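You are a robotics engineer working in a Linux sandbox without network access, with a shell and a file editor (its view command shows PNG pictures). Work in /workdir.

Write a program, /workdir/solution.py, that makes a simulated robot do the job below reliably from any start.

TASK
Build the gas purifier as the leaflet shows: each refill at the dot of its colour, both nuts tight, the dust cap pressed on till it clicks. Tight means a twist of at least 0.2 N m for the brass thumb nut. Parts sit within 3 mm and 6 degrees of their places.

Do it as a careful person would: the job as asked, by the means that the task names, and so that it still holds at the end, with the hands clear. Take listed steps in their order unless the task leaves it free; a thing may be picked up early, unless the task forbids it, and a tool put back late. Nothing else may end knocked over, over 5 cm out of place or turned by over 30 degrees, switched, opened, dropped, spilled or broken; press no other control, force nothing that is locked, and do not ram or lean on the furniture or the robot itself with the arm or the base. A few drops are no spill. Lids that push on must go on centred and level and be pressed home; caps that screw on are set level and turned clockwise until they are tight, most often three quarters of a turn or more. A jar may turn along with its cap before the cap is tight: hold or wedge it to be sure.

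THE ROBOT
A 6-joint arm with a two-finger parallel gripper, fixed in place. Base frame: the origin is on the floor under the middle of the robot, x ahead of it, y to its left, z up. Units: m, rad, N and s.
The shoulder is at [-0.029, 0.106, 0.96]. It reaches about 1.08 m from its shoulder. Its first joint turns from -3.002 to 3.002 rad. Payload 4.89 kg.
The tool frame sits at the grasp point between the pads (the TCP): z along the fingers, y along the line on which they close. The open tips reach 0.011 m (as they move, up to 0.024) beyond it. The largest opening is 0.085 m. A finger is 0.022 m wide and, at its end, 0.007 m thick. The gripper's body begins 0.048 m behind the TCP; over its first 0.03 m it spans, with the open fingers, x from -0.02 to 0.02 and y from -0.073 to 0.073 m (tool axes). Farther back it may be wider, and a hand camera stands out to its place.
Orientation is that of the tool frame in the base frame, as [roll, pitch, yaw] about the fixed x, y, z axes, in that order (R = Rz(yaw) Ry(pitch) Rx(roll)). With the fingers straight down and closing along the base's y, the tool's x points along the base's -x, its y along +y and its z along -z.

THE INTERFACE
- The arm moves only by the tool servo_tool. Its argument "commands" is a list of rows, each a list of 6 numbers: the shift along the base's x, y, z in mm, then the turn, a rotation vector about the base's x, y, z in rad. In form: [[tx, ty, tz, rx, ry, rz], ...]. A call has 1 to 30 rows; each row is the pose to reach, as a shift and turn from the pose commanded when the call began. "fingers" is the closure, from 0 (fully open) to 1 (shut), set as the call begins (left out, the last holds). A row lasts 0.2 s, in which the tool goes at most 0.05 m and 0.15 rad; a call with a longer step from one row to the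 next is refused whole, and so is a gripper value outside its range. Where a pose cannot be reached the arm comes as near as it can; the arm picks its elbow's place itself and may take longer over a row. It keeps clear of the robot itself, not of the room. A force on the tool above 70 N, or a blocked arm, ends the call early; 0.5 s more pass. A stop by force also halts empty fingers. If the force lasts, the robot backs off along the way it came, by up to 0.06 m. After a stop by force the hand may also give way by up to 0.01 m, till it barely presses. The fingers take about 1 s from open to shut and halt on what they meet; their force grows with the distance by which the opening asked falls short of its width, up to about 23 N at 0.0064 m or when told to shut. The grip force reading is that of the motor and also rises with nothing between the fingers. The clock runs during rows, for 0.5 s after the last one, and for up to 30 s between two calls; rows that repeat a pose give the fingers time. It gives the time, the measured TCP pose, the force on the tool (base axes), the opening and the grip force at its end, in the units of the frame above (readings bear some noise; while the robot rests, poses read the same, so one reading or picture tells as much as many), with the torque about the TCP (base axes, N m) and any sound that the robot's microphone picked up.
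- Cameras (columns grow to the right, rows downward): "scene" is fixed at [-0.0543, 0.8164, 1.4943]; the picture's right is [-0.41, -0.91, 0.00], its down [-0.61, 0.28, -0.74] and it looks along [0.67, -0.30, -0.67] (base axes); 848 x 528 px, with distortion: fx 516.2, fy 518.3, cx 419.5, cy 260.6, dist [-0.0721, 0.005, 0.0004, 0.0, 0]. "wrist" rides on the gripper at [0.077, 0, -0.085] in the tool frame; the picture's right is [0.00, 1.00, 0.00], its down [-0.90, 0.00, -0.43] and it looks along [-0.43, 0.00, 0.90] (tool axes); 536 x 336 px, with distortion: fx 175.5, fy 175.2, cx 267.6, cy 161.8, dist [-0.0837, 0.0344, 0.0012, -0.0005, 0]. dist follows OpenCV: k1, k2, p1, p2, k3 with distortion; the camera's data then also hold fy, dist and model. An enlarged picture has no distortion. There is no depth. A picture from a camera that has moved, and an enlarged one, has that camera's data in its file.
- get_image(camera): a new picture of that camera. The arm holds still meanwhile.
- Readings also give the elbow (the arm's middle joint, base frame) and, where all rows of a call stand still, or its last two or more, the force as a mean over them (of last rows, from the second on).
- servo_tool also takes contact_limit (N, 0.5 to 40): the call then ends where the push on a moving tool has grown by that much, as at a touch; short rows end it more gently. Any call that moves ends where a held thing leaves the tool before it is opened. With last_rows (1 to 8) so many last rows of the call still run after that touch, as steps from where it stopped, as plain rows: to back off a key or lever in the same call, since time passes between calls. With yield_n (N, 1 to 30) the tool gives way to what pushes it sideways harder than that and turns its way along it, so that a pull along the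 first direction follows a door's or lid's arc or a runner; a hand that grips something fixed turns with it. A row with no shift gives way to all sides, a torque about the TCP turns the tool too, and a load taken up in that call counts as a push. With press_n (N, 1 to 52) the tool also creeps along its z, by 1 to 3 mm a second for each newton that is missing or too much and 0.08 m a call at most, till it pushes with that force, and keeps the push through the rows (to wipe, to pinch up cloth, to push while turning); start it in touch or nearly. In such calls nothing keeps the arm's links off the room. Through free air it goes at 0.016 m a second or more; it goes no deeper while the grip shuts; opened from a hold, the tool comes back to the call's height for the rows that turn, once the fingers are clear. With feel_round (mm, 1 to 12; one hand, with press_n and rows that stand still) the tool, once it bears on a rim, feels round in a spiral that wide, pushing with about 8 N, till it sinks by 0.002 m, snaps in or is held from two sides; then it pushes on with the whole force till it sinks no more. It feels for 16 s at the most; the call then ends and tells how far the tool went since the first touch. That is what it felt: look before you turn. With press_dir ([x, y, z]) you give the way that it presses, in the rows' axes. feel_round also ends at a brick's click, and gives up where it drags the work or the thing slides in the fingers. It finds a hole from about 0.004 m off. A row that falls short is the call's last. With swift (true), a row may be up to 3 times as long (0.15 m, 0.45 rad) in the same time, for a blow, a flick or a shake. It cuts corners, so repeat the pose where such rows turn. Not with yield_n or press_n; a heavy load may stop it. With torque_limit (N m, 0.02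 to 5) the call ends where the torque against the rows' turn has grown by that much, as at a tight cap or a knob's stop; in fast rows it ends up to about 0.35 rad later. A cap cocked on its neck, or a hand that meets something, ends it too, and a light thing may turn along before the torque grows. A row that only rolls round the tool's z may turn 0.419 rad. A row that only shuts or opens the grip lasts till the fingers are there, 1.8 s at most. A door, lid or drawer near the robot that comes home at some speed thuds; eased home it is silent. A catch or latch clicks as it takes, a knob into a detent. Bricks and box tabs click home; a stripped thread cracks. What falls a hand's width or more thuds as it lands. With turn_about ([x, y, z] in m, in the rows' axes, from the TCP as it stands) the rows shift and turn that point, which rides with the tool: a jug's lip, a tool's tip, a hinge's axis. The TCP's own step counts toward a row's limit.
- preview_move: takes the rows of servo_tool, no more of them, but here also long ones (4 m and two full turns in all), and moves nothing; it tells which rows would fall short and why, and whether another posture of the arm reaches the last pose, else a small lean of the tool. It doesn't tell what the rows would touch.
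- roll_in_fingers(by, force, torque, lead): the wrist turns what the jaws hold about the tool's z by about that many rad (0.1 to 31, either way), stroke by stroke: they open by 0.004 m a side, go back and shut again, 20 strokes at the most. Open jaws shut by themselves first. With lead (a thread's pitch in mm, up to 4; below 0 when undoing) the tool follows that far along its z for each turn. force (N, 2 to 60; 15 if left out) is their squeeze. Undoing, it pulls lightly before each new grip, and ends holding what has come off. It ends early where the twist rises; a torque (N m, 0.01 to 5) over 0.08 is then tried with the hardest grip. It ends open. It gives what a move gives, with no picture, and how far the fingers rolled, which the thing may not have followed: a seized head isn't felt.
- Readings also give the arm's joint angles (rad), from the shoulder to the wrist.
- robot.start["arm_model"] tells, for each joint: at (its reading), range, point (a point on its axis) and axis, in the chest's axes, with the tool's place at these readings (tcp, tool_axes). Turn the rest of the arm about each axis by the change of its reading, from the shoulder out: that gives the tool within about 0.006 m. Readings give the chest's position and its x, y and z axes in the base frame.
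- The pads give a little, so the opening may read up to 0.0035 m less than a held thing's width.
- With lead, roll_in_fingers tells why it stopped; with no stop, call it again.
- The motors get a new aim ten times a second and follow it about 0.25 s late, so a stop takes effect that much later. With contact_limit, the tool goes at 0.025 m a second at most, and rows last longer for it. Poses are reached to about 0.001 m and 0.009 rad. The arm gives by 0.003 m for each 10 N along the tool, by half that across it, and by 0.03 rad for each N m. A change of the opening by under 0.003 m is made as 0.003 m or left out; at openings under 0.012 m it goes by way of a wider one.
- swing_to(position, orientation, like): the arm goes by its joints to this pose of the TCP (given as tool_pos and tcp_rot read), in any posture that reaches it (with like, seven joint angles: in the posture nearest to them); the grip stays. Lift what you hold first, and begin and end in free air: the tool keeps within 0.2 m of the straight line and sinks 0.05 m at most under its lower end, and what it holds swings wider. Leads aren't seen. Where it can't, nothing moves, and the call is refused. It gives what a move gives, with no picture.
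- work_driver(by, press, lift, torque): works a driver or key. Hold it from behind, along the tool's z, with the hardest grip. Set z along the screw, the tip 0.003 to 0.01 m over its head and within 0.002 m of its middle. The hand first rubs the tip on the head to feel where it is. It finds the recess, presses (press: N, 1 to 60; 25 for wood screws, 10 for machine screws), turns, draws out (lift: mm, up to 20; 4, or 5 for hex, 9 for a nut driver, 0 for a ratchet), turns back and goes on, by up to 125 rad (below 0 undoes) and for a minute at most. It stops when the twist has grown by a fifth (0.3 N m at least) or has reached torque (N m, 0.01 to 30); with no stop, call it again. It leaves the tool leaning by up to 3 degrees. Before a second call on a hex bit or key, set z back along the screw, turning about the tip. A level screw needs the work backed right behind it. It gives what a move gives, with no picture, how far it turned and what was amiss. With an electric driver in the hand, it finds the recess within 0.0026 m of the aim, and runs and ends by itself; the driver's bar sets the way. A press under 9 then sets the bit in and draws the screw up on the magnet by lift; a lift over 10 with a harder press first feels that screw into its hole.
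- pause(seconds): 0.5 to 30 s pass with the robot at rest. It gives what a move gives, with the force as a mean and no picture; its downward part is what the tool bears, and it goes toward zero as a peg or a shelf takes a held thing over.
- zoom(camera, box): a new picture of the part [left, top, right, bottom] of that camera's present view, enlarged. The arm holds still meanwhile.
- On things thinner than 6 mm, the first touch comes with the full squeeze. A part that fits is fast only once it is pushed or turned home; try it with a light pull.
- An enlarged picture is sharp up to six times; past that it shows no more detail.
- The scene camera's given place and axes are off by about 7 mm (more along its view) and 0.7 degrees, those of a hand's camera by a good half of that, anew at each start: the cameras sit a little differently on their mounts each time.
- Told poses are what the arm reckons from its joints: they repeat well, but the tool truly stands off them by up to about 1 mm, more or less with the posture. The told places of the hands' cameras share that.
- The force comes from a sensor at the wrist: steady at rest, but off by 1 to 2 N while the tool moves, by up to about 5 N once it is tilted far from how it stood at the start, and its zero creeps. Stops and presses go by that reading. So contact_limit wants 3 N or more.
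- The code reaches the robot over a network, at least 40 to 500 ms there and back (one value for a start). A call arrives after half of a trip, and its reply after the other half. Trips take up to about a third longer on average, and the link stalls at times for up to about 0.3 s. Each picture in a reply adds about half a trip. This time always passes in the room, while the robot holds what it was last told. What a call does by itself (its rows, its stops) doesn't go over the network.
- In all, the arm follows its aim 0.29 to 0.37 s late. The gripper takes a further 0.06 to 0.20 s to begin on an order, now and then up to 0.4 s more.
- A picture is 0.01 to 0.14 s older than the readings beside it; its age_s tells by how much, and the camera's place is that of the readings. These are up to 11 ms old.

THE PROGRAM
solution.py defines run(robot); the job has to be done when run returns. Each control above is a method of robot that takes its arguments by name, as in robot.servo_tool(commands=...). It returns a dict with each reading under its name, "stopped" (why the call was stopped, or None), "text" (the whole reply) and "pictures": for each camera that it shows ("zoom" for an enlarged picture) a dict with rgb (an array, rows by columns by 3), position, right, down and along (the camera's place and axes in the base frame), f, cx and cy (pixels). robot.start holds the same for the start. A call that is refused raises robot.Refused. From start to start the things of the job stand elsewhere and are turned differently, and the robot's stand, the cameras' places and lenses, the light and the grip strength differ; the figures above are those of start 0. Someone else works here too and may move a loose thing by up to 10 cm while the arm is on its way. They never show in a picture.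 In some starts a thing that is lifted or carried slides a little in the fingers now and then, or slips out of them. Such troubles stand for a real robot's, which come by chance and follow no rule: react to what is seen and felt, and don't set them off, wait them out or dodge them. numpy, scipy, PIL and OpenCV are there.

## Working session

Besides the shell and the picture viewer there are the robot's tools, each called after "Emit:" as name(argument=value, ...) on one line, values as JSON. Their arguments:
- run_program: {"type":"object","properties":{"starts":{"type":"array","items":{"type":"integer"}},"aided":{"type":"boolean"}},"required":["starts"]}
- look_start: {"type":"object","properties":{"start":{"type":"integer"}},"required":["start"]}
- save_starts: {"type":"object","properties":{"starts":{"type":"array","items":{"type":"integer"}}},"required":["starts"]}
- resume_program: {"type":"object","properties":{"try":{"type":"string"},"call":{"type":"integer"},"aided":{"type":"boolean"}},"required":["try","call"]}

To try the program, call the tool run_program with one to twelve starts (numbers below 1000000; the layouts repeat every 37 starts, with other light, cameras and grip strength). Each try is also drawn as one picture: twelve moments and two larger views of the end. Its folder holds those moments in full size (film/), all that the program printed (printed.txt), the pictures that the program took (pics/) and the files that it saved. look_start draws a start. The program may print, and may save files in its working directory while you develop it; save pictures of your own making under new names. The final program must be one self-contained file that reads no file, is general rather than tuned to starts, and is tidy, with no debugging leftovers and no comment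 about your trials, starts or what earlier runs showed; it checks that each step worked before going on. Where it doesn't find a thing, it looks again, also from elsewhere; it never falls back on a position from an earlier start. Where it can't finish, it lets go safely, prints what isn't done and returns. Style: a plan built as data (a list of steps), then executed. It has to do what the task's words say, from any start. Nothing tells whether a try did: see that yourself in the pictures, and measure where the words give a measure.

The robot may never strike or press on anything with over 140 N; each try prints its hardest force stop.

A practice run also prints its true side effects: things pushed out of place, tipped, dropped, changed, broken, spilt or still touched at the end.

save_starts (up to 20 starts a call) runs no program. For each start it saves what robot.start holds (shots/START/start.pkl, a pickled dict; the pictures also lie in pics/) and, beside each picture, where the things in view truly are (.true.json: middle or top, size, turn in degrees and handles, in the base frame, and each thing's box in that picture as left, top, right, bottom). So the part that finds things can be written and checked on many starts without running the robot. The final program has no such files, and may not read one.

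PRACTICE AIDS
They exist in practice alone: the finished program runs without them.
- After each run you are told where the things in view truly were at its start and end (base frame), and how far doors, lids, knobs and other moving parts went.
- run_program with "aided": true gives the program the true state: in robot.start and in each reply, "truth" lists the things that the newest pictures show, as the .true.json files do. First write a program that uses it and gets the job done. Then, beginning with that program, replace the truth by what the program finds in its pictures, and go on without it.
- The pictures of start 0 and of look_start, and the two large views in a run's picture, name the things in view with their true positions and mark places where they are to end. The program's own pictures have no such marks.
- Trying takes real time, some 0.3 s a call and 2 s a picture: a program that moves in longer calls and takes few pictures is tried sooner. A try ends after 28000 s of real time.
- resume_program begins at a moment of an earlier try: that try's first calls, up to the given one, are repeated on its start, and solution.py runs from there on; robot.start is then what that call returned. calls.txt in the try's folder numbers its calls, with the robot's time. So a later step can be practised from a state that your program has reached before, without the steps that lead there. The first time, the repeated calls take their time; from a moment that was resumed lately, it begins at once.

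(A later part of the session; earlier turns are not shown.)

```bash
cd /workdir && cat src/55_depth.py src/60_finding.py src/62_search.py
```

```text
# ---------------------------------------------------------------------------------------------
# The lie of the bench: what stands about, and where it is bare
# ---------------------------------------------------------------------------------------------

STEREO_RANGE = 176          # pixels
BOARD = 8 * MM              # the thickness of the dark boards


class Chart:
    """A level grid of cells, about the origin of a frame on the bench top."""

    def __init__(self, pose, half, cell=2.5 * MM):
        self.size = (2 * np.array(half) / cell).astype(int)
        self.cell, self.pose = cell, pose @ frame([-half[0], -half[1], 0])

    def point(self, row, column, height=0.0):
        return apply(self.pose, np.stack([column * self.cell, row * self.cell, height + 0 * row], -1))

    def layers(self, views, image_of, height):
        """Each view's image as it falls on the grid at that height, and where it does."""
        found = []
        for view in views:
            origin, across, down = apply(inverse(view.pose), self.point(*np.array([(0, 0, 1), (0, 1, 0)]), height))
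            lens = np.array([[view.f, 0, view.centre[0]], [0, view.f, view.centre[1]], [0, 0, 1]])
            warp = lens @ np.stack([across - origin, down - origin, origin], 1)
            found.append([cv2.warpPerspective(image, warp, tuple(self.size), flags=cv2.WARP_INVERSE_MAP | 1)
                          for image in (image_of(view), view.clear.astype(np.float32))])
        return np.array(found).swapaxes(0, 1)

    def agreed(self, views, image_of, height):
        """What the views agree on at that height: their mean, less half their scatter."""
        values, shown = self.layers(views, image_of, height)
        count = shown.sum(0)
        mean = (values * shown).sum(0) / np.maximum(count, 1)
        scatter = np.sqrt(((values - mean) ** 2 * shown).sum(0) / np.maximum(count, 1))
        return (mean - 0.5 * scatter) * (count > min(len(views), 2) - 0.1)


def fine_detail(view):
    bright = np.exp(view.colours[0])
    return bright - cv2.GaussianBlur(bright, (0, 0), 4)


def stereo(left, right):
    """Points on the patterned surfaces that two views from side by side agree on."""
    baseline = right.eye - left.eye
    axes = axes_from(baseline, unit(cross(baseline, left.pose[:3, 1])))
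    column, row = np.meshgrid(np.arange(left.size[0] + STEREO_RANGE), np.arange(left.size[1]))
    flat = (np.stack([column - STEREO_RANGE, row], -1) - left.centre) / left.f
    rays = np.concatenate([flat, np.ones_like(flat[..., :1])], -1) @ axes.T
    details, shown = [], []
    for view in left, right:
        pixels = view.project(view.eye + rays)
        shown.append(view.shows(pixels))
        details.append(pick_pixels(fine_detail(view), pixels) * shown[-1])
    matcher = cv2.StereoSGBM_create(16, STEREO_RANGE - 16, 7, 400, 3200, 1, 63, 15, 60, 1)
    shift = matcher.compute(*(np.clip(128 + 500 * detail, 0, 255).astype(np.uint8) for detail in details)) / 16
    patterned = cv2.blur(np.abs(cv2.Sobel(details[0], -1, 1, 0)), (7, 7)) > 0.05
    good = (shift > 16) & patterned & shown[0] & shown[1][row, np.maximum(column - shift, 0).astype(int)]
    return left.eye + rays[good] * (left.f * norm(baseline) / shift[good])[:, None]


def find_clutter(views, zone):
    """Points on all that stands up from the bench, where two pairs in a row of views agree."""
    cell, corner, shape = 6 * MM, np.array([-0.72, -0.3, 16 * MM]), (240, 130, 46)
    filled, backed = np.zeros(shape, bool), np.zeros(shape, np.uint8)
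    for left, right in zip(views, views[1:]):
        cells = np.floor((apply(inverse(zone), stereo(left, right)) - corner) / cell).astype(int)
        counts = np.zeros(shape, np.uint16)
        np.add.at(counts, tuple(cells[((cells >= 0) & (cells < shape)).all(1)].T), 1)
        filled |= counts > 2
        backed += ndimage.binary_dilation(counts > 2)
    labels = ndimage.label(filled & (backed > 1), np.ones((3, 3, 3)))[0]
    solid = (labels > 0) & (np.bincount(labels.ravel())[labels] >= 8)
    return apply(zone, corner + (np.argwhere(solid) + 0.5) * cell)


def find_boards(views, chart):
    """Points on the tops of the dark boards."""
    dark = chart.agreed(views, lambda view: ramp(view.colours[0], -0.45, -0.6), BOARD) > 0.6
    rows, columns = np.nonzero(ndimage.binary_opening(dark, iterations=3)[::2, ::2])
    return chart.point(2 * rows, 2 * columns, BOARD - 1 * MM)


def find_bare(views, chart):
    """Points on the bench top around which the views show nothing but its speckle."""
    details, shown = chart.layers(views, fine_detail, 0)
    lights = chart.layers(views, lambda view: view.colours[0], 0)[0]
    bare = np.zeros(details.shape[1:], bool)
    for k in range(len(views) - 1):
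        a, b = details[k:k + 2]
        ab, aa, bb = (cv2.GaussianBlur(product, (0, 0), 3) for product in (a * b, a * a, b * b))
        bare |= ((ab > 0.25 * (aa + bb)) & (aa < 0.05 ** 2) & (shown[k:k + 2].min(0) > 0.9)
                 & (lights[k:k + 2].min(0) > -0.45))
    width = ndimage.distance_transform_edt(np.pad(ndimage.binary_closing(bare, iterations=3), 1))[1:-1, 1:-1]
    rows, columns = np.nonzero(width[::4, ::4] * chart.cell > 35 * MM)
    return chart.point(4 * rows, 4 * columns)


# ---------------------------------------------------------------------------------------------
# Finding things in pictures
# ---------------------------------------------------------------------------------------------

def blobs(view, rule):
    """The middles of the patches of a tint."""
    _, _, sizes, middles = cv2.connectedComponentsWithStats((view.tint(rule) > 0.4).astype(np.uint8))
    return middles[1:][sizes[1:, cv2.CC_STAT_AREA] >= 10]


def dots_shown(view, pose):
    """How plainly the view shows each of the base's three dots, from 0 to 1."""
    rings = np.stack([circle(np.zeros(3), radius * MM, 12)[0] for radius in (3.5, 10.5)])
    pixels = view.project(apply(pose, DOTS[:, None, None] + rings))
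    images = view.tint(BLUE), view.tint(GREEN), -view.colours[0] / 0.7
    steps = [np.subtract(*np.median(pick_pixels(image, dot), 1)) for image, dot in zip(images, pixels)]
    return np.clip(steps, 0, 1) * view.shows(pixels[:, 0]).all(1)


def sight_base(view):
    """The base's pose by its row of dots, whose spacing tells how far off they are; None if not in view."""
    best, found = 0.4, None
    for blue in view.rays(blobs(view, BLUE)):
        for green in view.rays(blobs(view, GREEN)):
            if max(blue[2], green[2]) > -0.2:
                continue
            step = green / -green[2] - blue / -blue[2]
            drop = norm(DOTS[1] - DOTS[0]) / (norm(step) + 1e-9)
            pose = frame(view.eye + drop * green / -green[2] - DOTS[1], axes_from(step, Z))
            if 0.6 < pose[2, 3] < 0.9 and dots_shown(view, pose).min() > best:
                best, found = dots_shown(view, pose).min(), pose
    return found


def outline(kind, centres, axes, eye):
    """Points a little inside and a little outside the tinted body's outline, for many poses at once."""
    radius, half = kind.body[0] * MM, (kind.body[2] - kind.body[1]) / 2 * MM
    sight = unit(centres - eye)
    side = unit(cross(axes, sight) + 1e-6)
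    along = cross(sight, side)
    angle = np.linspace(0, 2 * np.pi, 14, False) + np.pi / 14
    rungs = np.linspace(-0.8, 0.8, int(half / (9 * MM)))
    cos = np.r_[np.cos(angle), 0 * rungs, 0 * rungs][:, None]
    sin = np.r_[np.sin(angle), np.ones_like(rungs), -np.ones_like(rungs)][:, None]
    ends = np.r_[np.sign(np.cos(angle)), rungs, rungs][:, None]
    squash = np.abs((axes * sight).sum(1))[:, None, None] * kind.round
    spine = centres[:, None] + half * ends * axes[:, None]
    border = spine + radius * (squash * cos * along[:, None] + sin * side[:, None])
    outward = unit(cos * along[:, None] + squash * sin * side[:, None] + (cos == 0) * sin * side[:, None])
    inside = [border - 2.5 * MM * outward]
    if kind is not RING:
        inside.append(0.5 * inside[0] + 0.5 * (0.3 * centres[:, None] + 0.7 * spine))
    return np.concatenate(inside, 1), border + 3 * MM * outward - kind.skirt * MM * (ends == -1) * axes[:, None]


def contrast(kind, views, centres, axes):
    """By how much the tint inside the outline exceeds that around it, as a mean over the views."""
    total, count = np.zeros(len(centres)), np.zeros(len(centres))
    for view in views:
        means, weight = [], 1
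        for points in outline(kind, centres, axes, view.eye):
            pixels = view.project(points)
            shown = view.shows(pixels)
            means.append((pick_pixels(view.tint(kind.tint), pixels) * shown).sum(1) / (shown.sum(1) + 1e-6))
            weight = weight * ramp(shown.mean(1), 0.3, 0.9)
        total, count = total + weight * (means[0] - means[1]), count + weight
    return total / np.maximum(count, min(len(views), 2) * 0.6)


def resting_poses(kind, values, top):
    """Centres and axes for rows of (x, y, height of the lowest point, heading, tilt)."""
    axes = Rotation.from_euler("yz", values[:, [4, 3]]).as_matrix()
    sunk = (axes[:, 2] @ (kind.corners - kind.centre).T).min(1)
    return np.c_[values[:, :2], top + values[:, 2] - sunk], axes


def climb(kind, views, start, spread, top, highest):
    """Hill climbing on the contrast, by random tries that gather where the best ones lay."""
    chance, mean, shape = np.random.default_rng(0), np.array(start, float), np.diag(spread)
    for _ in range(3 * np.count_nonzero(spread) - 3):
        tries = mean + chance.normal(size=(70, len(shape))) @ shape
        tries[:, 2] = np.clip(tries[:, 2], 0, highest)
        centres, axes = resting_poses(kind, tries, top)
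        scores = contrast(kind, views, centres, axes @ kind.axis)
        best = np.argsort(-scores)[:10]
        shape = np.r_[0.55 * shape, 0.27 * (tries[best] - mean)]
        mean = tries[best].mean(0)
    centres, axes = resting_poses(kind, mean[None], top)
    return scores[best].mean(), frame(centres[0] - axes[0] @ kind.centre, axes[0])


def guesses(kind, views, seed, top, highest, standing):
    """Poses near the seed that explain the tint: (contrast, pose, whether it rests flat)."""
    reach = 0.2 * min(kind.extent, 60 * MM) + 2 * MM

    def search(tilt, leeway, ceiling, headings):
        starts = np.array([(*(seed + along * MM * heading(yaw * DEG))[:2], ceiling / 2, yaw * DEG, tilt * DEG)
                           for yaw in headings for along in ([0] if kind.round else range(-100, 101, 10))])
        centres, axes = resting_poses(kind, starts, top)
        start = starts[np.argmax(contrast(kind, views, centres, axes @ kind.axis))]
        swivel = 0 if len(headings) == 1 else 0.2 if kind.round else 0.06
        spread = (reach, reach, ceiling / 3, swivel, leeway)
        return *climb(kind, views, start, spread, top, ceiling), not leeway

    around, low = range(0, 360, 15), highest - 6 * MM
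    if not kind.round:
        return [search(0, 0.02, highest, range(0, 180, 5))] if standing else []
    if standing:
        return [search(0, 0, highest, [0])]
    found = [search(90, 0, low, around), search(60 if kind.height > 0.05 else 25, 0.3, low, around)]
    for score, pose, flat in found[:]:
        over = turned(pose, turn(np.pi * pose[:3, 1]), apply(pose, kind.centre))
        if not kind.either_end and apply(over, kind.corners)[:, 2].min() > top - 4 * MM:
            found.append((score, over, flat))
    return found


def seeds(kind, views, chart, highest):
    """Points where the views agree on a patch of the kind's tint, the plainest first."""
    radius = kind.body[0] * MM
    heights = np.arange(min(radius, kind.centre[2]), kind.centre[2] + highest, 12 * MM)
    maps = []
    for height in heights:
        agreed = chart.agreed(views, lambda view: view.tint(kind.tint), height)
        width = (radius if kind.round else 3 * radius) / chart.cell
        maps.append(cv2.GaussianBlur(agreed, (0, 0), 0.7 * width) - cv2.GaussianBlur(agreed, (0, 0), 1.6 * width))
    best, level = np.max(maps, 0), np.argmax(maps, 0)
    rows, columns = np.nonzero((best == ndimage.maximum_filter(best, int(2 * width) + 1)) & (best > 0.03))
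    order = np.argsort(-best[rows, columns])
    return chart.point(rows, columns, heights[level[rows, columns]])[order]


def sharpen(thing, views, others, flat, shift=3 * MM, lift=3 * MM, tilt=0.08):
    """Fits a thing's edges; returns the share of them that is borne out. Flat things keep their tilt."""
    if not thing.kind.round:
        turns, axes = (tilt / 4, tilt / 4, 0.04), thing.pose[:3, :3]
    elif flat:
        turns, axes = (0, 0, tilt * (abs(thing.pose[2, 2]) < 0.5)), np.eye(3)
    else:
        turns, axes = (tilt, tilt, 0), thing.pose[:3, :3]
    freedom = Freedom(thing, (shift, shift, lift, *turns), thing.middle, turn_axes=axes)
    return fit(views, [thing], [freedom], 2.5 * MM, others)


def overlap(a, b):
    return a.kind.distance(apply(inverse(a.pose) @ b.pose, 0.7 * b.kind.skin + 0.3 * b.kind.middle)).min() < 0


def rate(thing, views):
    kind = thing.kind
    return contrast(kind, views, apply(thing.pose, kind.centre)[None], (thing.pose[:3, :3] @ kind.axis)[None])[0]


def identify(kind, views, seed, known, top, highest):
    """The likeliest thing of the kind near the seed, and how sure it is: contrast and edges, up to 1 each."""
    best, least = (0.0, None), 0.25
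    for standing in True, False:
        options = guesses(kind, views, seed, top, highest, standing) if best[0] < 1.6 else []
        least = max([least, *(option[0] - 0.2 for option in options)])
        for score, pose, flat in options:
            if score >= least:
                thing = Thing(kind, pose)
                share = [sharpen(thing, views, known, flat) for _ in range(1 if flat else 3)][-1]
                sunk = max(top - thing.corners[:, 2].min() - 2 * MM, 0)
                sureness = rate(thing, views) + share - 0.15 * (kind.round and not flat) - 30 * sunk
                thing.note = (round(score, 2), round(share, 2), flat)
                best = max(best, (sureness, thing), key=lambda pair: pair[0])
    return best


def find_parts(kind, count, views, chart, known, highest=18 * MM):
    """Things of the kind that are none of the known ones, the surest first, with how sure they are."""
    found = []
    fresh = [seed for seed in seeds(kind, views, chart, highest)
             if all(thing.kind.distance(apply(inverse(thing.pose), seed)) > 4 * MM for thing in known)]
    for seed in fresh[:count + 4]:
        near = [view for view in views if view.shows(view.project(seed))]
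        sureness, thing = identify(kind, near, seed, known, chart.pose[2, 3], highest)
        if sureness > 0.7 and not any(overlap(other, thing) for other in known):
            rivals = [pair for pair in found if overlap(pair[1], thing)]
            if all(sureness > pair[0] for pair in rivals):
                found = [pair for pair in found if pair not in rivals] + [(sureness, thing)]
        if sum(pair[0] > 1.3 for pair in found) >= count:
            break
    return sorted(found, key=lambda pair: -pair[0])
```

```bash
cd /workdir && cat src/65_scout.py src/70_handler.py
```

```text
# ---------------------------------------------------------------------------------------------
# Looking over the bench
# ---------------------------------------------------------------------------------------------

STOCK = ((BAR, 1), (RING, 3), (CAP, 1), (NUT, 2), (FRIT, 3), *((kind, 1) for kind in REFILLS), (HEAD, 3), (SLEEVE, 3))
SWEEP_HEIGHT, LOOK_HEIGHT = 0.42, 0.30
NEAR, FAR = 25 * MM, 130 * MM       # how far around its last place a thing is sought


def padded(points, by):
    return np.concatenate([points + by * step for step in (X, -X, Y, -Y)])


class Scout:
    """Finds the base and the parts, and takes the arm about among them."""

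    def __init__(self, robot):
        self.robot, self.arm = robot, Arm(robot)
        self.wrist, self.scene = Camera(self.arm, "wrist"), Camera(self.arm, "scene")
        self.bench = self.base = None
        self.load = self.grip = None        # the part in the fingers, and the tool's pose in its frame

    def go(self, *way, **options):
        stopped = self.arm.move(*way, **options)
        if stopped:
            raise Trouble(stopped)

    def travel(self, tool, opening=None):
        self.go(*self.bench.route(self.arm.tool, tool, max(self.arm.opening, opening or 0), self.load, self.grip),
                opening=opening)

    def zone(self, point):
        """A frame at the point whose y leads away from the robot."""
        return frame(point, axes_from(cross(point - self.arm.linkage.root, Z), Z))

    def station(self, zone, eye, tilt):
        """The tool's pose with its camera at a place in the zone, on the robot's side."""
        return self.wrist.tool_for(apply(zone, eye), bearing(-zone[:3, 1]), tilt)

    def rise_to(self, tool):
        """Goes to a pose high over the bench, and never lower on the way than it is."""
        self.go(shifted(self.arm.tool, max(tool[2, 3] - self.arm.tool[2, 3], 0) * Z), tool, rest=2)

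    def sightings(self):
        """Pictures in which to seek the base: the scene camera's, then the hand's from along the bench."""
        tiles = [np.array([x, y]) for y in (0.5, 0.75, 0.25) for x in (0.5, 0.25, 0.75)]
        yield self.scene.crop(tiles[0], 1)
        for tile in tiles:
            yield self.scene.crop(tile, 0.5)
        root = self.arm.linkage.root
        ahead = bearing(apply(self.scene.mount, Z) - root)
        for aside in (0, 25, -25, 50, -50):
            zone = self.zone(root + 0.7 * heading(ahead + aside * DEG))
            self.rise_to(self.station(zone, (0, -0.08, 0.22), 0))
            for tile in tiles[0], tiles[6]:
                view = self.wrist.crop(tile, 0.5)
                self.wrist.balance(view.rgb)
                yield view

    def calibrate(self, base):
        """Finds how the hand's camera sits and just where the base stands; tells whether five views agree on it."""
        self.base, self.wrist.pose, dot = base, np.eye(4), apply(base.pose, DOTS[1])
        home = bearing(self.arm.linkage.root - dot)
        tools = [frame(dot + 0.24 * Z, axes_from(heading(home + side * DEG), -Z)) for side in (110, 0, -110)]
        for side, lean in (home - 60 * DEG, 40 * DEG), (home + 40 * DEG, -2 * DEG):
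            eye = dot + 0.36 * (np.sin(lean) * heading(side) + np.cos(lean) * Z)
            tools.append(self.wrist.tool_for(eye, side, lean - 25 * DEG))
        self.rise_to(tools[0])
        view = self.wrist.shoot(padded(apply(base.pose, DOTS), 0.09))
        self.wrist.balance(view.rgb)
        pose = sight_base(view)
        log("first", pose is not None, view=view)
        base.pose = base.pose if pose is None else pose
        views = []
        for tool in tools:
            self.go(tool, rest=2)
            views.append(self.wrist.shoot(padded(apply(base.pose, DOTS), 25 * MM)))
            log("calview", view=views[-1])
        seen = [(view, view.project(apply(pose, DOTS[:2])))
                for view, pose in zip(views, map(sight_base, views)) if pose is not None]
        if len(seen) < 2:
            return False

        def freedoms():
            return [Freedom(self.wrist, (0.005,) * 3 + (0.01,) * 3, np.zeros(3)),
                    Freedom(base, (0.02, 0.02, 0.02, 0, 0, 0.1), base.middle)]

        solve(lambda: np.concatenate([(view.project(apply(base.pose, DOTS[:2])) - at).ravel() for view, at in seen]),
              freedoms(), np.zeros(10), lambda miss: 1 / (1 + (miss / 5) ** 2), 6)
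        share = fit(views, [base], freedoms(), 1.5 * MM)
        log("cal", share, base.pose[2, 3] / MM, self.wrist.pose[:3, 3] / MM, turn_vector(self.wrist.pose[:3, :3]) / MM, view=views[0], things=[base])
        return share > 0.7

    def spot(self, kind, count, views, chart, highest=18 * MM):
        """Up to so many unmapped parts of the kind on the chart or, where some are missing, on the base's plate."""
        found = find_parts(kind, count, views, chart, self.bench.things, highest)[:count]
        if len(found) < count:
            plate = Chart(self.base.pose @ frame(np.array([0, ROW, PLATE - 1]) * MM), (0.15, 0.07))
            found += find_parts(kind, count - len(found), views, plate, self.bench.things + [part for _, part in found])
        log("spot", kind.name, [(round(s, 2), np.round(t.middle / MM), round(np.arccos(t.pose[2, 2]) / DEG)) for s, t in found])
        return [part for _, part in found[:count]]

    def sweep(self, highest=18 * MM):
        """Looks along the bench in two rows, and maps what stands on it and all the loose parts."""
        bench, near, far = self.bench, [], []
        zone = self.zone(np.r_[self.base.middle[:2], bench.top])
        self.rise_to(self.station(zone, (-0.4, -0.16, SWEEP_HEIGHT), 0))
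        for along in np.linspace(-0.4, 0.4, 5):
            self.go(self.station(zone, (along, -0.16, SWEEP_HEIGHT), 0))
            near.append(self.wrist.crop(np.array([0.5, 0.31]), 0.6))
            log("near", view=near[-1])
        for along in np.linspace(0.44, -0.44, 9):
            self.go(self.station(zone, (along, -0.06, SWEEP_HEIGHT), 18 * DEG))
            far.append(self.wrist.crop(np.array([0.5, 0.38]), 0.55))
            log("far", view=far[-1])
        views, chart = near + far, Chart(zone, (0.62, 0.33))
        self.wrist.balance(*(view.rgb for view in views))
        bench.clutter, bench.boards, bench.bare = find_clutter(far, zone), find_boards(views, chart), find_bare(views, chart)
        fixed, bench.things = [thing for thing in bench.things if thing.built_in], []
        for thing in fixed:
            bench.add(thing)
        for kind, count in STOCK:
            count -= sum(thing.kind is kind for thing in fixed)
            for part in self.spot(kind, count, views, chart, highest) if count else []:
                bench.add(part)
        bench.things.sort(key=lambda thing: (not thing.upright, norm(thing.middle - bench.linkage.root)))

    def survey(self):
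        for view in self.sightings():
            pose = sight_base(view)
            log("sight", pose is not None, view=view)
            if pose is not None and self.calibrate(Thing(BASE, pose, built_in=True)):
                self.bench = Bench(self.arm.linkage, self.base.pose[2, 3] - 1 * MM)
                self.bench.add(self.base)
                return self.sweep()
        raise Trouble("the base is nowhere to be seen")

    def see_base(self, margin=15 * MM):
        """Takes up where the base stands now, with all that is built on it; tells whether its dots were seen."""
        before = self.base.pose
        view = self.wrist.shoot(padded(apply(before, DOTS), margin))
        if self.load:
            self.load.pose = self.arm.tool @ inverse(self.grip)
        for pose in before, sight_base(view):
            if pose is None:
                continue
            ray = view.eye - apply(pose, DOTS[1])
            base = Thing(BASE, shifted(pose, ray * (before[2, 3] - pose[2, 3]) / ray[2]))
            freedom = Freedom(base, (3 * MM, 3 * MM, 0.5 * MM, 0, 0, 0.03), base.middle)
            share = fit([view], [base], [freedom], 2.5 * MM, [t for t in self.bench.things if t is not self.base])
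            log("base", share, dots_shown(view, base.pose), (inverse(before) @ base.pose)[:3, 3] / MM, bearing((inverse(before) @ base.pose)[:3, 0]) / MM, view=view, things=[base])
            if share > 0.6 and np.median(dots_shown(view, base.pose)) > 0.4:
                for thing in self.bench.things:
                    if thing.built_in:
                        thing.pose = base.pose @ inverse(before) @ thing.pose
                self.base.pose = base.pose
                return True
        return False

    def follow_base(self):
        """Makes sure of the base; where it is not seen from here, looks from higher up and from other sides."""
        if self.see_base():
            return
        dot = apply(self.base.pose, DOTS[1])
        past_bar = 0.16 if self.load and self.load.kind is BAR else 0
        for aside in (0, 50, -50, 110, -110):
            side = bearing(-self.base.pose[:3, 1]) + aside * DEG
            eye = dot + 0.44 * Z + 0.1 * heading(side) + past_bar * heading(side - np.copysign(np.pi / 2, aside))
            tool = self.wrist.tool_for(eye, side, 0)
            if self.bench.room(tool, self.arm.opening, self.bench.obstacles(self.load), AMPLE) >= AMPLE:
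                self.travel(tool)
                if self.see_base(FAR) and self.see_base():
                    return
        raise Trouble("the base is not to be seen")

    def look_round(self, points):
        """Three pictures of the points, from well apart."""
        middle, views, obstacles = points.mean(0), [], self.bench.obstacles()
        zone = self.zone(np.r_[middle[:2], self.bench.top])
        first = np.sign(apply(inverse(zone), self.arm.tool[:3, 3])[0]) or 1
        for aside, back in (0.11 * first, 0.02), (0, 0.17), (-0.11 * first, 0.02):
            height = max(LOOK_HEIGHT, middle[2] - self.bench.top + 0.2)
            tools = (self.station(zone, (aside, -back - more, height + up),
                                  max(np.arctan((back + more) / (height + up)) - 12 * DEG, 0))
                     for up in (0, 0.08) for more in (0, 0.05, -0.05, 0.1, -0.1, 0.15, 0.2))
            tool = next((t for t in tools if self.bench.room(t, FULL_OPENING, obstacles, AMPLE) >= AMPLE), None)
            if tool is not None:
                self.travel(tool, FULL_OPENING)
                views.append(self.wrist.shoot(points))
                log("round", view=views[-1])
        return views

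    def seek(self, part, margin):
        """The part as it is now seen within the margin of its place on the map, which it replaces; or None."""
        kind, bench, radius = part.kind, self.bench, part.kind.extent + margin
        views = self.look_round(padded(part.corners, margin))
        bench.forget(part)
        low = part.corners[:, 2].min()
        floor = low - 9 * MM if margin == NEAR and low > bench.top + 20 * MM else bench.top
        chart = Chart(frame(np.r_[part.middle[:2], floor]), (radius, radius))
        for thing in self.spot(kind, 1, views, chart) if len(views) > 1 else []:
            log("seek", kind.name, thing.note, (thing.middle - part.middle) / MM, (thing.corners[:, 2].min() - bench.top) / MM, np.arccos(thing.pose[2, 2]) / DEG, view=views[1], things=[thing])
            bench.add(thing)
            bench.put_first(thing)
            return thing
        log("seek", kind.name, "not found")
        return None

    def locate(self, kind, doubts):
        """A loose part of the kind, freshly seen from close by. The more doubts, the wider the first look."""
        for highest in (18 * MM, 36 * MM, None):
            for known in self.bench.loose(kind) if doubts < 2 else []:
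                part = None if doubts else self.seek(known, NEAR)
                if not part and (part := self.seek(known, FAR)):
                    part = self.seek(part, NEAR)
                if part:
                    return part
            if highest:
                self.sweep(36 * MM if doubts > 2 else highest)
                doubts = 0
        raise Trouble(f"no loose {kind.name} is to be seen")


# ---------------------------------------------------------------------------------------------
# Taking parts up and setting them down
# ---------------------------------------------------------------------------------------------

PERCH = 15.5 * MM           # how high over the bench top a ring lies on its holder


class Handler(Scout):
    """Takes loose parts up, keeps track of them in the fingers, and sets them down."""

    def __init__(self, robot):
        super().__init__(robot)
        self.first_grip = self.taken_from = None

    def touch_down(self, tool, force=4, pace=2.5 * MM):
        """Moves toward the pose till something resists; returns how far short of it the hand has stayed."""
        stopped = self.arm.move(tool, shift=pace, contact_limit=force)
        if stopped and "left the tool" in stopped:
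            raise Trouble(stopped)
        return norm((tool - self.arm.tool)[:3, 3]) if stopped else 0.0

    def back_off(self, distance=45 * MM):
        self.arm.move(self.arm.tool @ frame(-distance * Z), shift=15 * MM)

    def hover(self, part, tool, opening):
        """Brings the open fingers before that pose and looks at the part; returns the change in the part's pose."""
        kind = part.kind
        depth = min(fingertip(opening) - apply(inverse(tool), part.corners)[:, 2].min(), 30 * MM)
        self.travel(tool @ frame(-(depth + 20 * MM) * Z), opening)
        view, seen = self.wrist.shoot(padded(part.corners, 10 * MM)), Thing(kind, part.pose)
        swivel = 0 if kind.round and abs(part.pose[2, 2]) > 0.99 else 0.03
        freedom = Freedom(seen, (3 * MM, 3 * MM, 0.5 * MM, 0, 0, swivel), seen.middle)
        share = fit([view], [seen], [freedom], 3 * MM, [thing for thing in self.bench.things if thing is not part])
        log("hover", share, rate(seen, [view]), (seen.middle - part.middle) / MM, view=view, things=[seen])
        if share < 0.3 or rate(seen, [view]) < 0.2:
            raise Trouble(f"the {kind.name} is not where it was seen")
        change, part.pose = seen.pose @ inverse(part.pose), seen.pose
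        self.go(change @ tool @ frame(-(depth + 3 * MM) * Z), rest=0)
        return change

    def reach_round(self, part, taken, grip):
        """Lowers the open fingers round the part. A ring is so thin that they feel for what it lies on."""
        kind, tool = part.kind, taken @ grip
        if kind is RING:
            short = self.touch_down(shifted(tool, -8 * MM * Z), 3)
            leeway, rise = 6.8 * MM + part.middle[2] - apply(taken, kind.middle)[2], 1.5 * MM
        else:
            short = self.touch_down(tool, 4, 4 * MM)
            leeway, rise = 4 * MM, fingertip(kind.hold.width * MM) - fingertip(open_width(kind))
        log("down", short / MM)
        if short > leeway:
            raise Trouble(f"the fingers met something on their way to the {kind.name}")
        if short:       # the fingertips reach farther as they shut
            self.arm.move(shifted(self.arm.tool, rise * Z))

    def pick(self, part, carry):
        kind = part.kind
        taken = self.hover(part, carry.taken @ carry.grip, open_width(kind)) @ carry.taken
        self.bench.failed.append(taken @ carry.grip)
        self.reach_round(part, taken, carry.grip)
        self.arm.set_fingers(0)
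        log("grip", self.arm.opening / MM, self.arm.reply["grasp_force"], self.arm.force)
        if abs(self.arm.opening / MM - kind.hold.width) > 2.2:
            self.arm.set_fingers(open_width(kind))
            raise Trouble(f"the fingers did not close on the {kind.name}")
        self.bench.failed.pop()
        self.take_hold(part, taken)
        self.go(shifted(self.arm.tool, 20 * MM * Z), shift=8 * MM, rest=0)
        if not self.holding():
            raise Trouble(f"the {kind.name} has not come up")

    def take_hold(self, part, pose):
        """Notes the grip; the shutting pads have set the part square between them."""
        local = Thing(part.kind, inverse(self.arm.tool) @ pose)
        axis = local.pose[:3, :3] @ part.kind.axis
        local.pose = shifted(turned(local.pose, swing(axis, unit(axis * [1, 0, 1])), local.middle), -local.middle * Y)
        self.load, self.taken_from = part, pose
        self.grip = self.first_grip = inverse(local.pose)

    def on_holder(self, part):
        """Whether it is a ring that sits on its holder, whose lip fills its bore."""
        return (part.kind is RING and abs(part.pose[2, 2]) > np.cos(5 * DEG)
                and abs(part.corners[:, 2].min() - self.bench.top - PERCH) < 4 * MM)

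    def unseat(self, ring):
        """Tips a ring up on the lip of its holder and pushes it off, onto a free part of the board."""
        bench, opening, grip = self.bench, open_width(RING), top_grip(RING, higher=-4)
        around = bench.obstacles(ring)
        bench.holders = np.r_[bench.holders, ring.middle - RING.middle + HOLDER.skin]
        obstacles = bench.obstacles(ring)
        standing = KDTree(obstacles.data[obstacles.data[:, 2] > bench.top + BOARD])

        def awkwardness(tool):
            """The cost of pushing the ring along the tool's -y, and of taking it up there."""
            spot = ring.middle - 40 * MM * tool[:3, 1] - 7 * MM * Z
            there = shifted(tool, spot - ring.middle + 4 * MM * Z)
            room = max(bench.room(turned(there, turn(angle * DEG * Z), spot), opening, obstacles) for angle in (65, 90, 115))
            return (min(bench.strain(shifted(tool, 4 * MM * Z - 46 * MM * tool[:3, 1]), opening, around, 0.1), 40) / 3
                    + 10 * (1 - max(room, 0) / AMPLE) ** 2 + 500 * max(22 * MM - standing.query(spot)[0], 0)
                    + max(215 - np.sum(norm(bench.boards - spot) < 50 * MM), 0) / 7)

        pose, _ = bench.easiest(ring, spins(RING, ring.pose), grip, obstacles, liking=awkwardness)
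        if pose is None:
            raise Trouble("there is no room to grip the seal ring")
        pose = self.hover(ring, pose @ grip, opening) @ pose
        tool = pose @ grip
        high = tool[:3, 1]
        self.touch_down(tool, 5, 6 * MM)
        self.arm.set_fingers(36 * MM)
        tipped = turned(self.arm.tool, turn(10 * DEG * cross(high, Z)), ring.middle - 17 * MM * high)
        self.arm.move(shifted(tipped, -1 * MM * high), shifted(tipped, -6.5 * MM * high), shift=3 * MM)
        self.arm.set_fingers(opening)
        over = frame(ring.middle + (3.3 * MM + fingertip(opening)) * Z, tool[:3, :3])
        self.arm.move(shifted(over, -3 * MM * high))
        self.arm.move(shifted(over, -46 * MM * high), shift=22 * MM)
        self.go(shifted(self.arm.tool, 30 * MM * Z))
        ring.pose = shifted(ring.pose, -36 * MM * high - 7 * MM * Z)

    def holding(self):
        return bool(self.load) and self.arm.opening > (self.load.kind.hold.width - 4) * MM

    def measure_load(self):
        """Finds how the part sits in the fingers, where it may have slid or swung; tells whether it is seen."""
        if not self.holding():
            raise Trouble(f"the {self.load.kind.name} has slipped out")
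        kind, tool = self.load.kind, self.arm.tool
        if kind is RING:        # it need only drop round the spigot
            return True
        taken, axes = Thing(kind, tool @ inverse(self.first_grip)), tool[:3, :3]
        view = self.wrist.shoot(padded(np.r_[taken.corners, taken.corners - 10 * MM * Z], 5 * MM))
        pads = apply(tool, (fingertip(self.arm.opening) - 5 * MM) * Z)

        def attempt(slide, angle):
            part = Thing(kind, shifted(turned(taken.pose, turn(angle * axes[:, 1]), pads), -slide * Z))
            shifts = (0.7 * MM, 0.7 * MM, 2 * MM) if slide else (1.5 * MM, 0.7 * MM, 0.5 * MM)
            turns = (0.005, 0.04 if angle else 0.01, 0.005)
            share = fit([view], [part], [Freedom(part, shifts + turns, pads, axes, axes)], 2 * MM)
            return share - 0.03 * bool(slide) - 3 * slide - 0.4 * abs(angle), part.pose

        tries = [attempt(slide * MM, 0) for slide in range(0, 16, 3)]
        if max(share for share, _ in tries) < 0.6:
            tries += [attempt(slide * MM, angle * DEG) for slide in (0, 4, 8) for angle in (5, -5, 10, -10, 17, -17)]
        share, pose = max(tries, key=lambda pair: pair[0])
        log("load", share, np.array([t[0] for t in tries[:6]]), (Thing(kind, pose).middle - taken.middle) @ axes / MM, turn_vector(pose[:3, :3] @ taken.pose[:3, :3].T) @ axes / DEG, self.arm.opening / MM, view=view, things=[Thing(kind, pose)])
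        if share > 0.25:
            self.grip = inverse(pose) @ tool
        return share > 0.25

    def let_go(self):
        part, self.load = self.load, None
        part.pose = self.arm.tool @ inverse(self.grip)
        self.arm.set_fingers(open_width(part.kind))
        self.back_off()
        self.bench.put_first(part)
        return part

    def set_down(self, place):
        """Leaves the held part in that pose, lowering it till it touches."""
        self.travel(shifted(place, 30 * MM * Z) @ self.grip)
        self.measure_load()
        self.go(shifted(place, 12 * MM * Z) @ self.grip, shift=10 * MM)
        short = self.touch_down(shifted(place, -6 * MM * Z) @ self.grip, 3)
        log("set", short / MM)
        self.let_go()

    def empty_hand(self):
        """Sets a part that is still held down where it is safe, and takes the hand clear; tells whether one has fallen."""
        part = self.load
        if self.holding():
            self.arm.move(shifted(self.arm.tool, 40 * MM * Z), shift=10 * MM)
            obstacles = self.bench.obstacles(part)
            for places in self.bench.free_places(part), [self.taken_from], self.bench.free_places(part, 90):
                place, _ = self.bench.easiest(part, places, self.grip, obstacles)
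                if place is not None:
                    self.set_down(place)
                    return False
            self.touch_down(shifted(self.arm.tool, (self.bench.top - self.arm.tool[2, 3]) * Z), 3, 5 * MM)
            self.let_go()
            return True
        self.load = None
        self.arm.set_fingers(min(self.arm.opening + 2 * PLAY, FULL_OPENING))
        self.back_off()
        return part is not None
```

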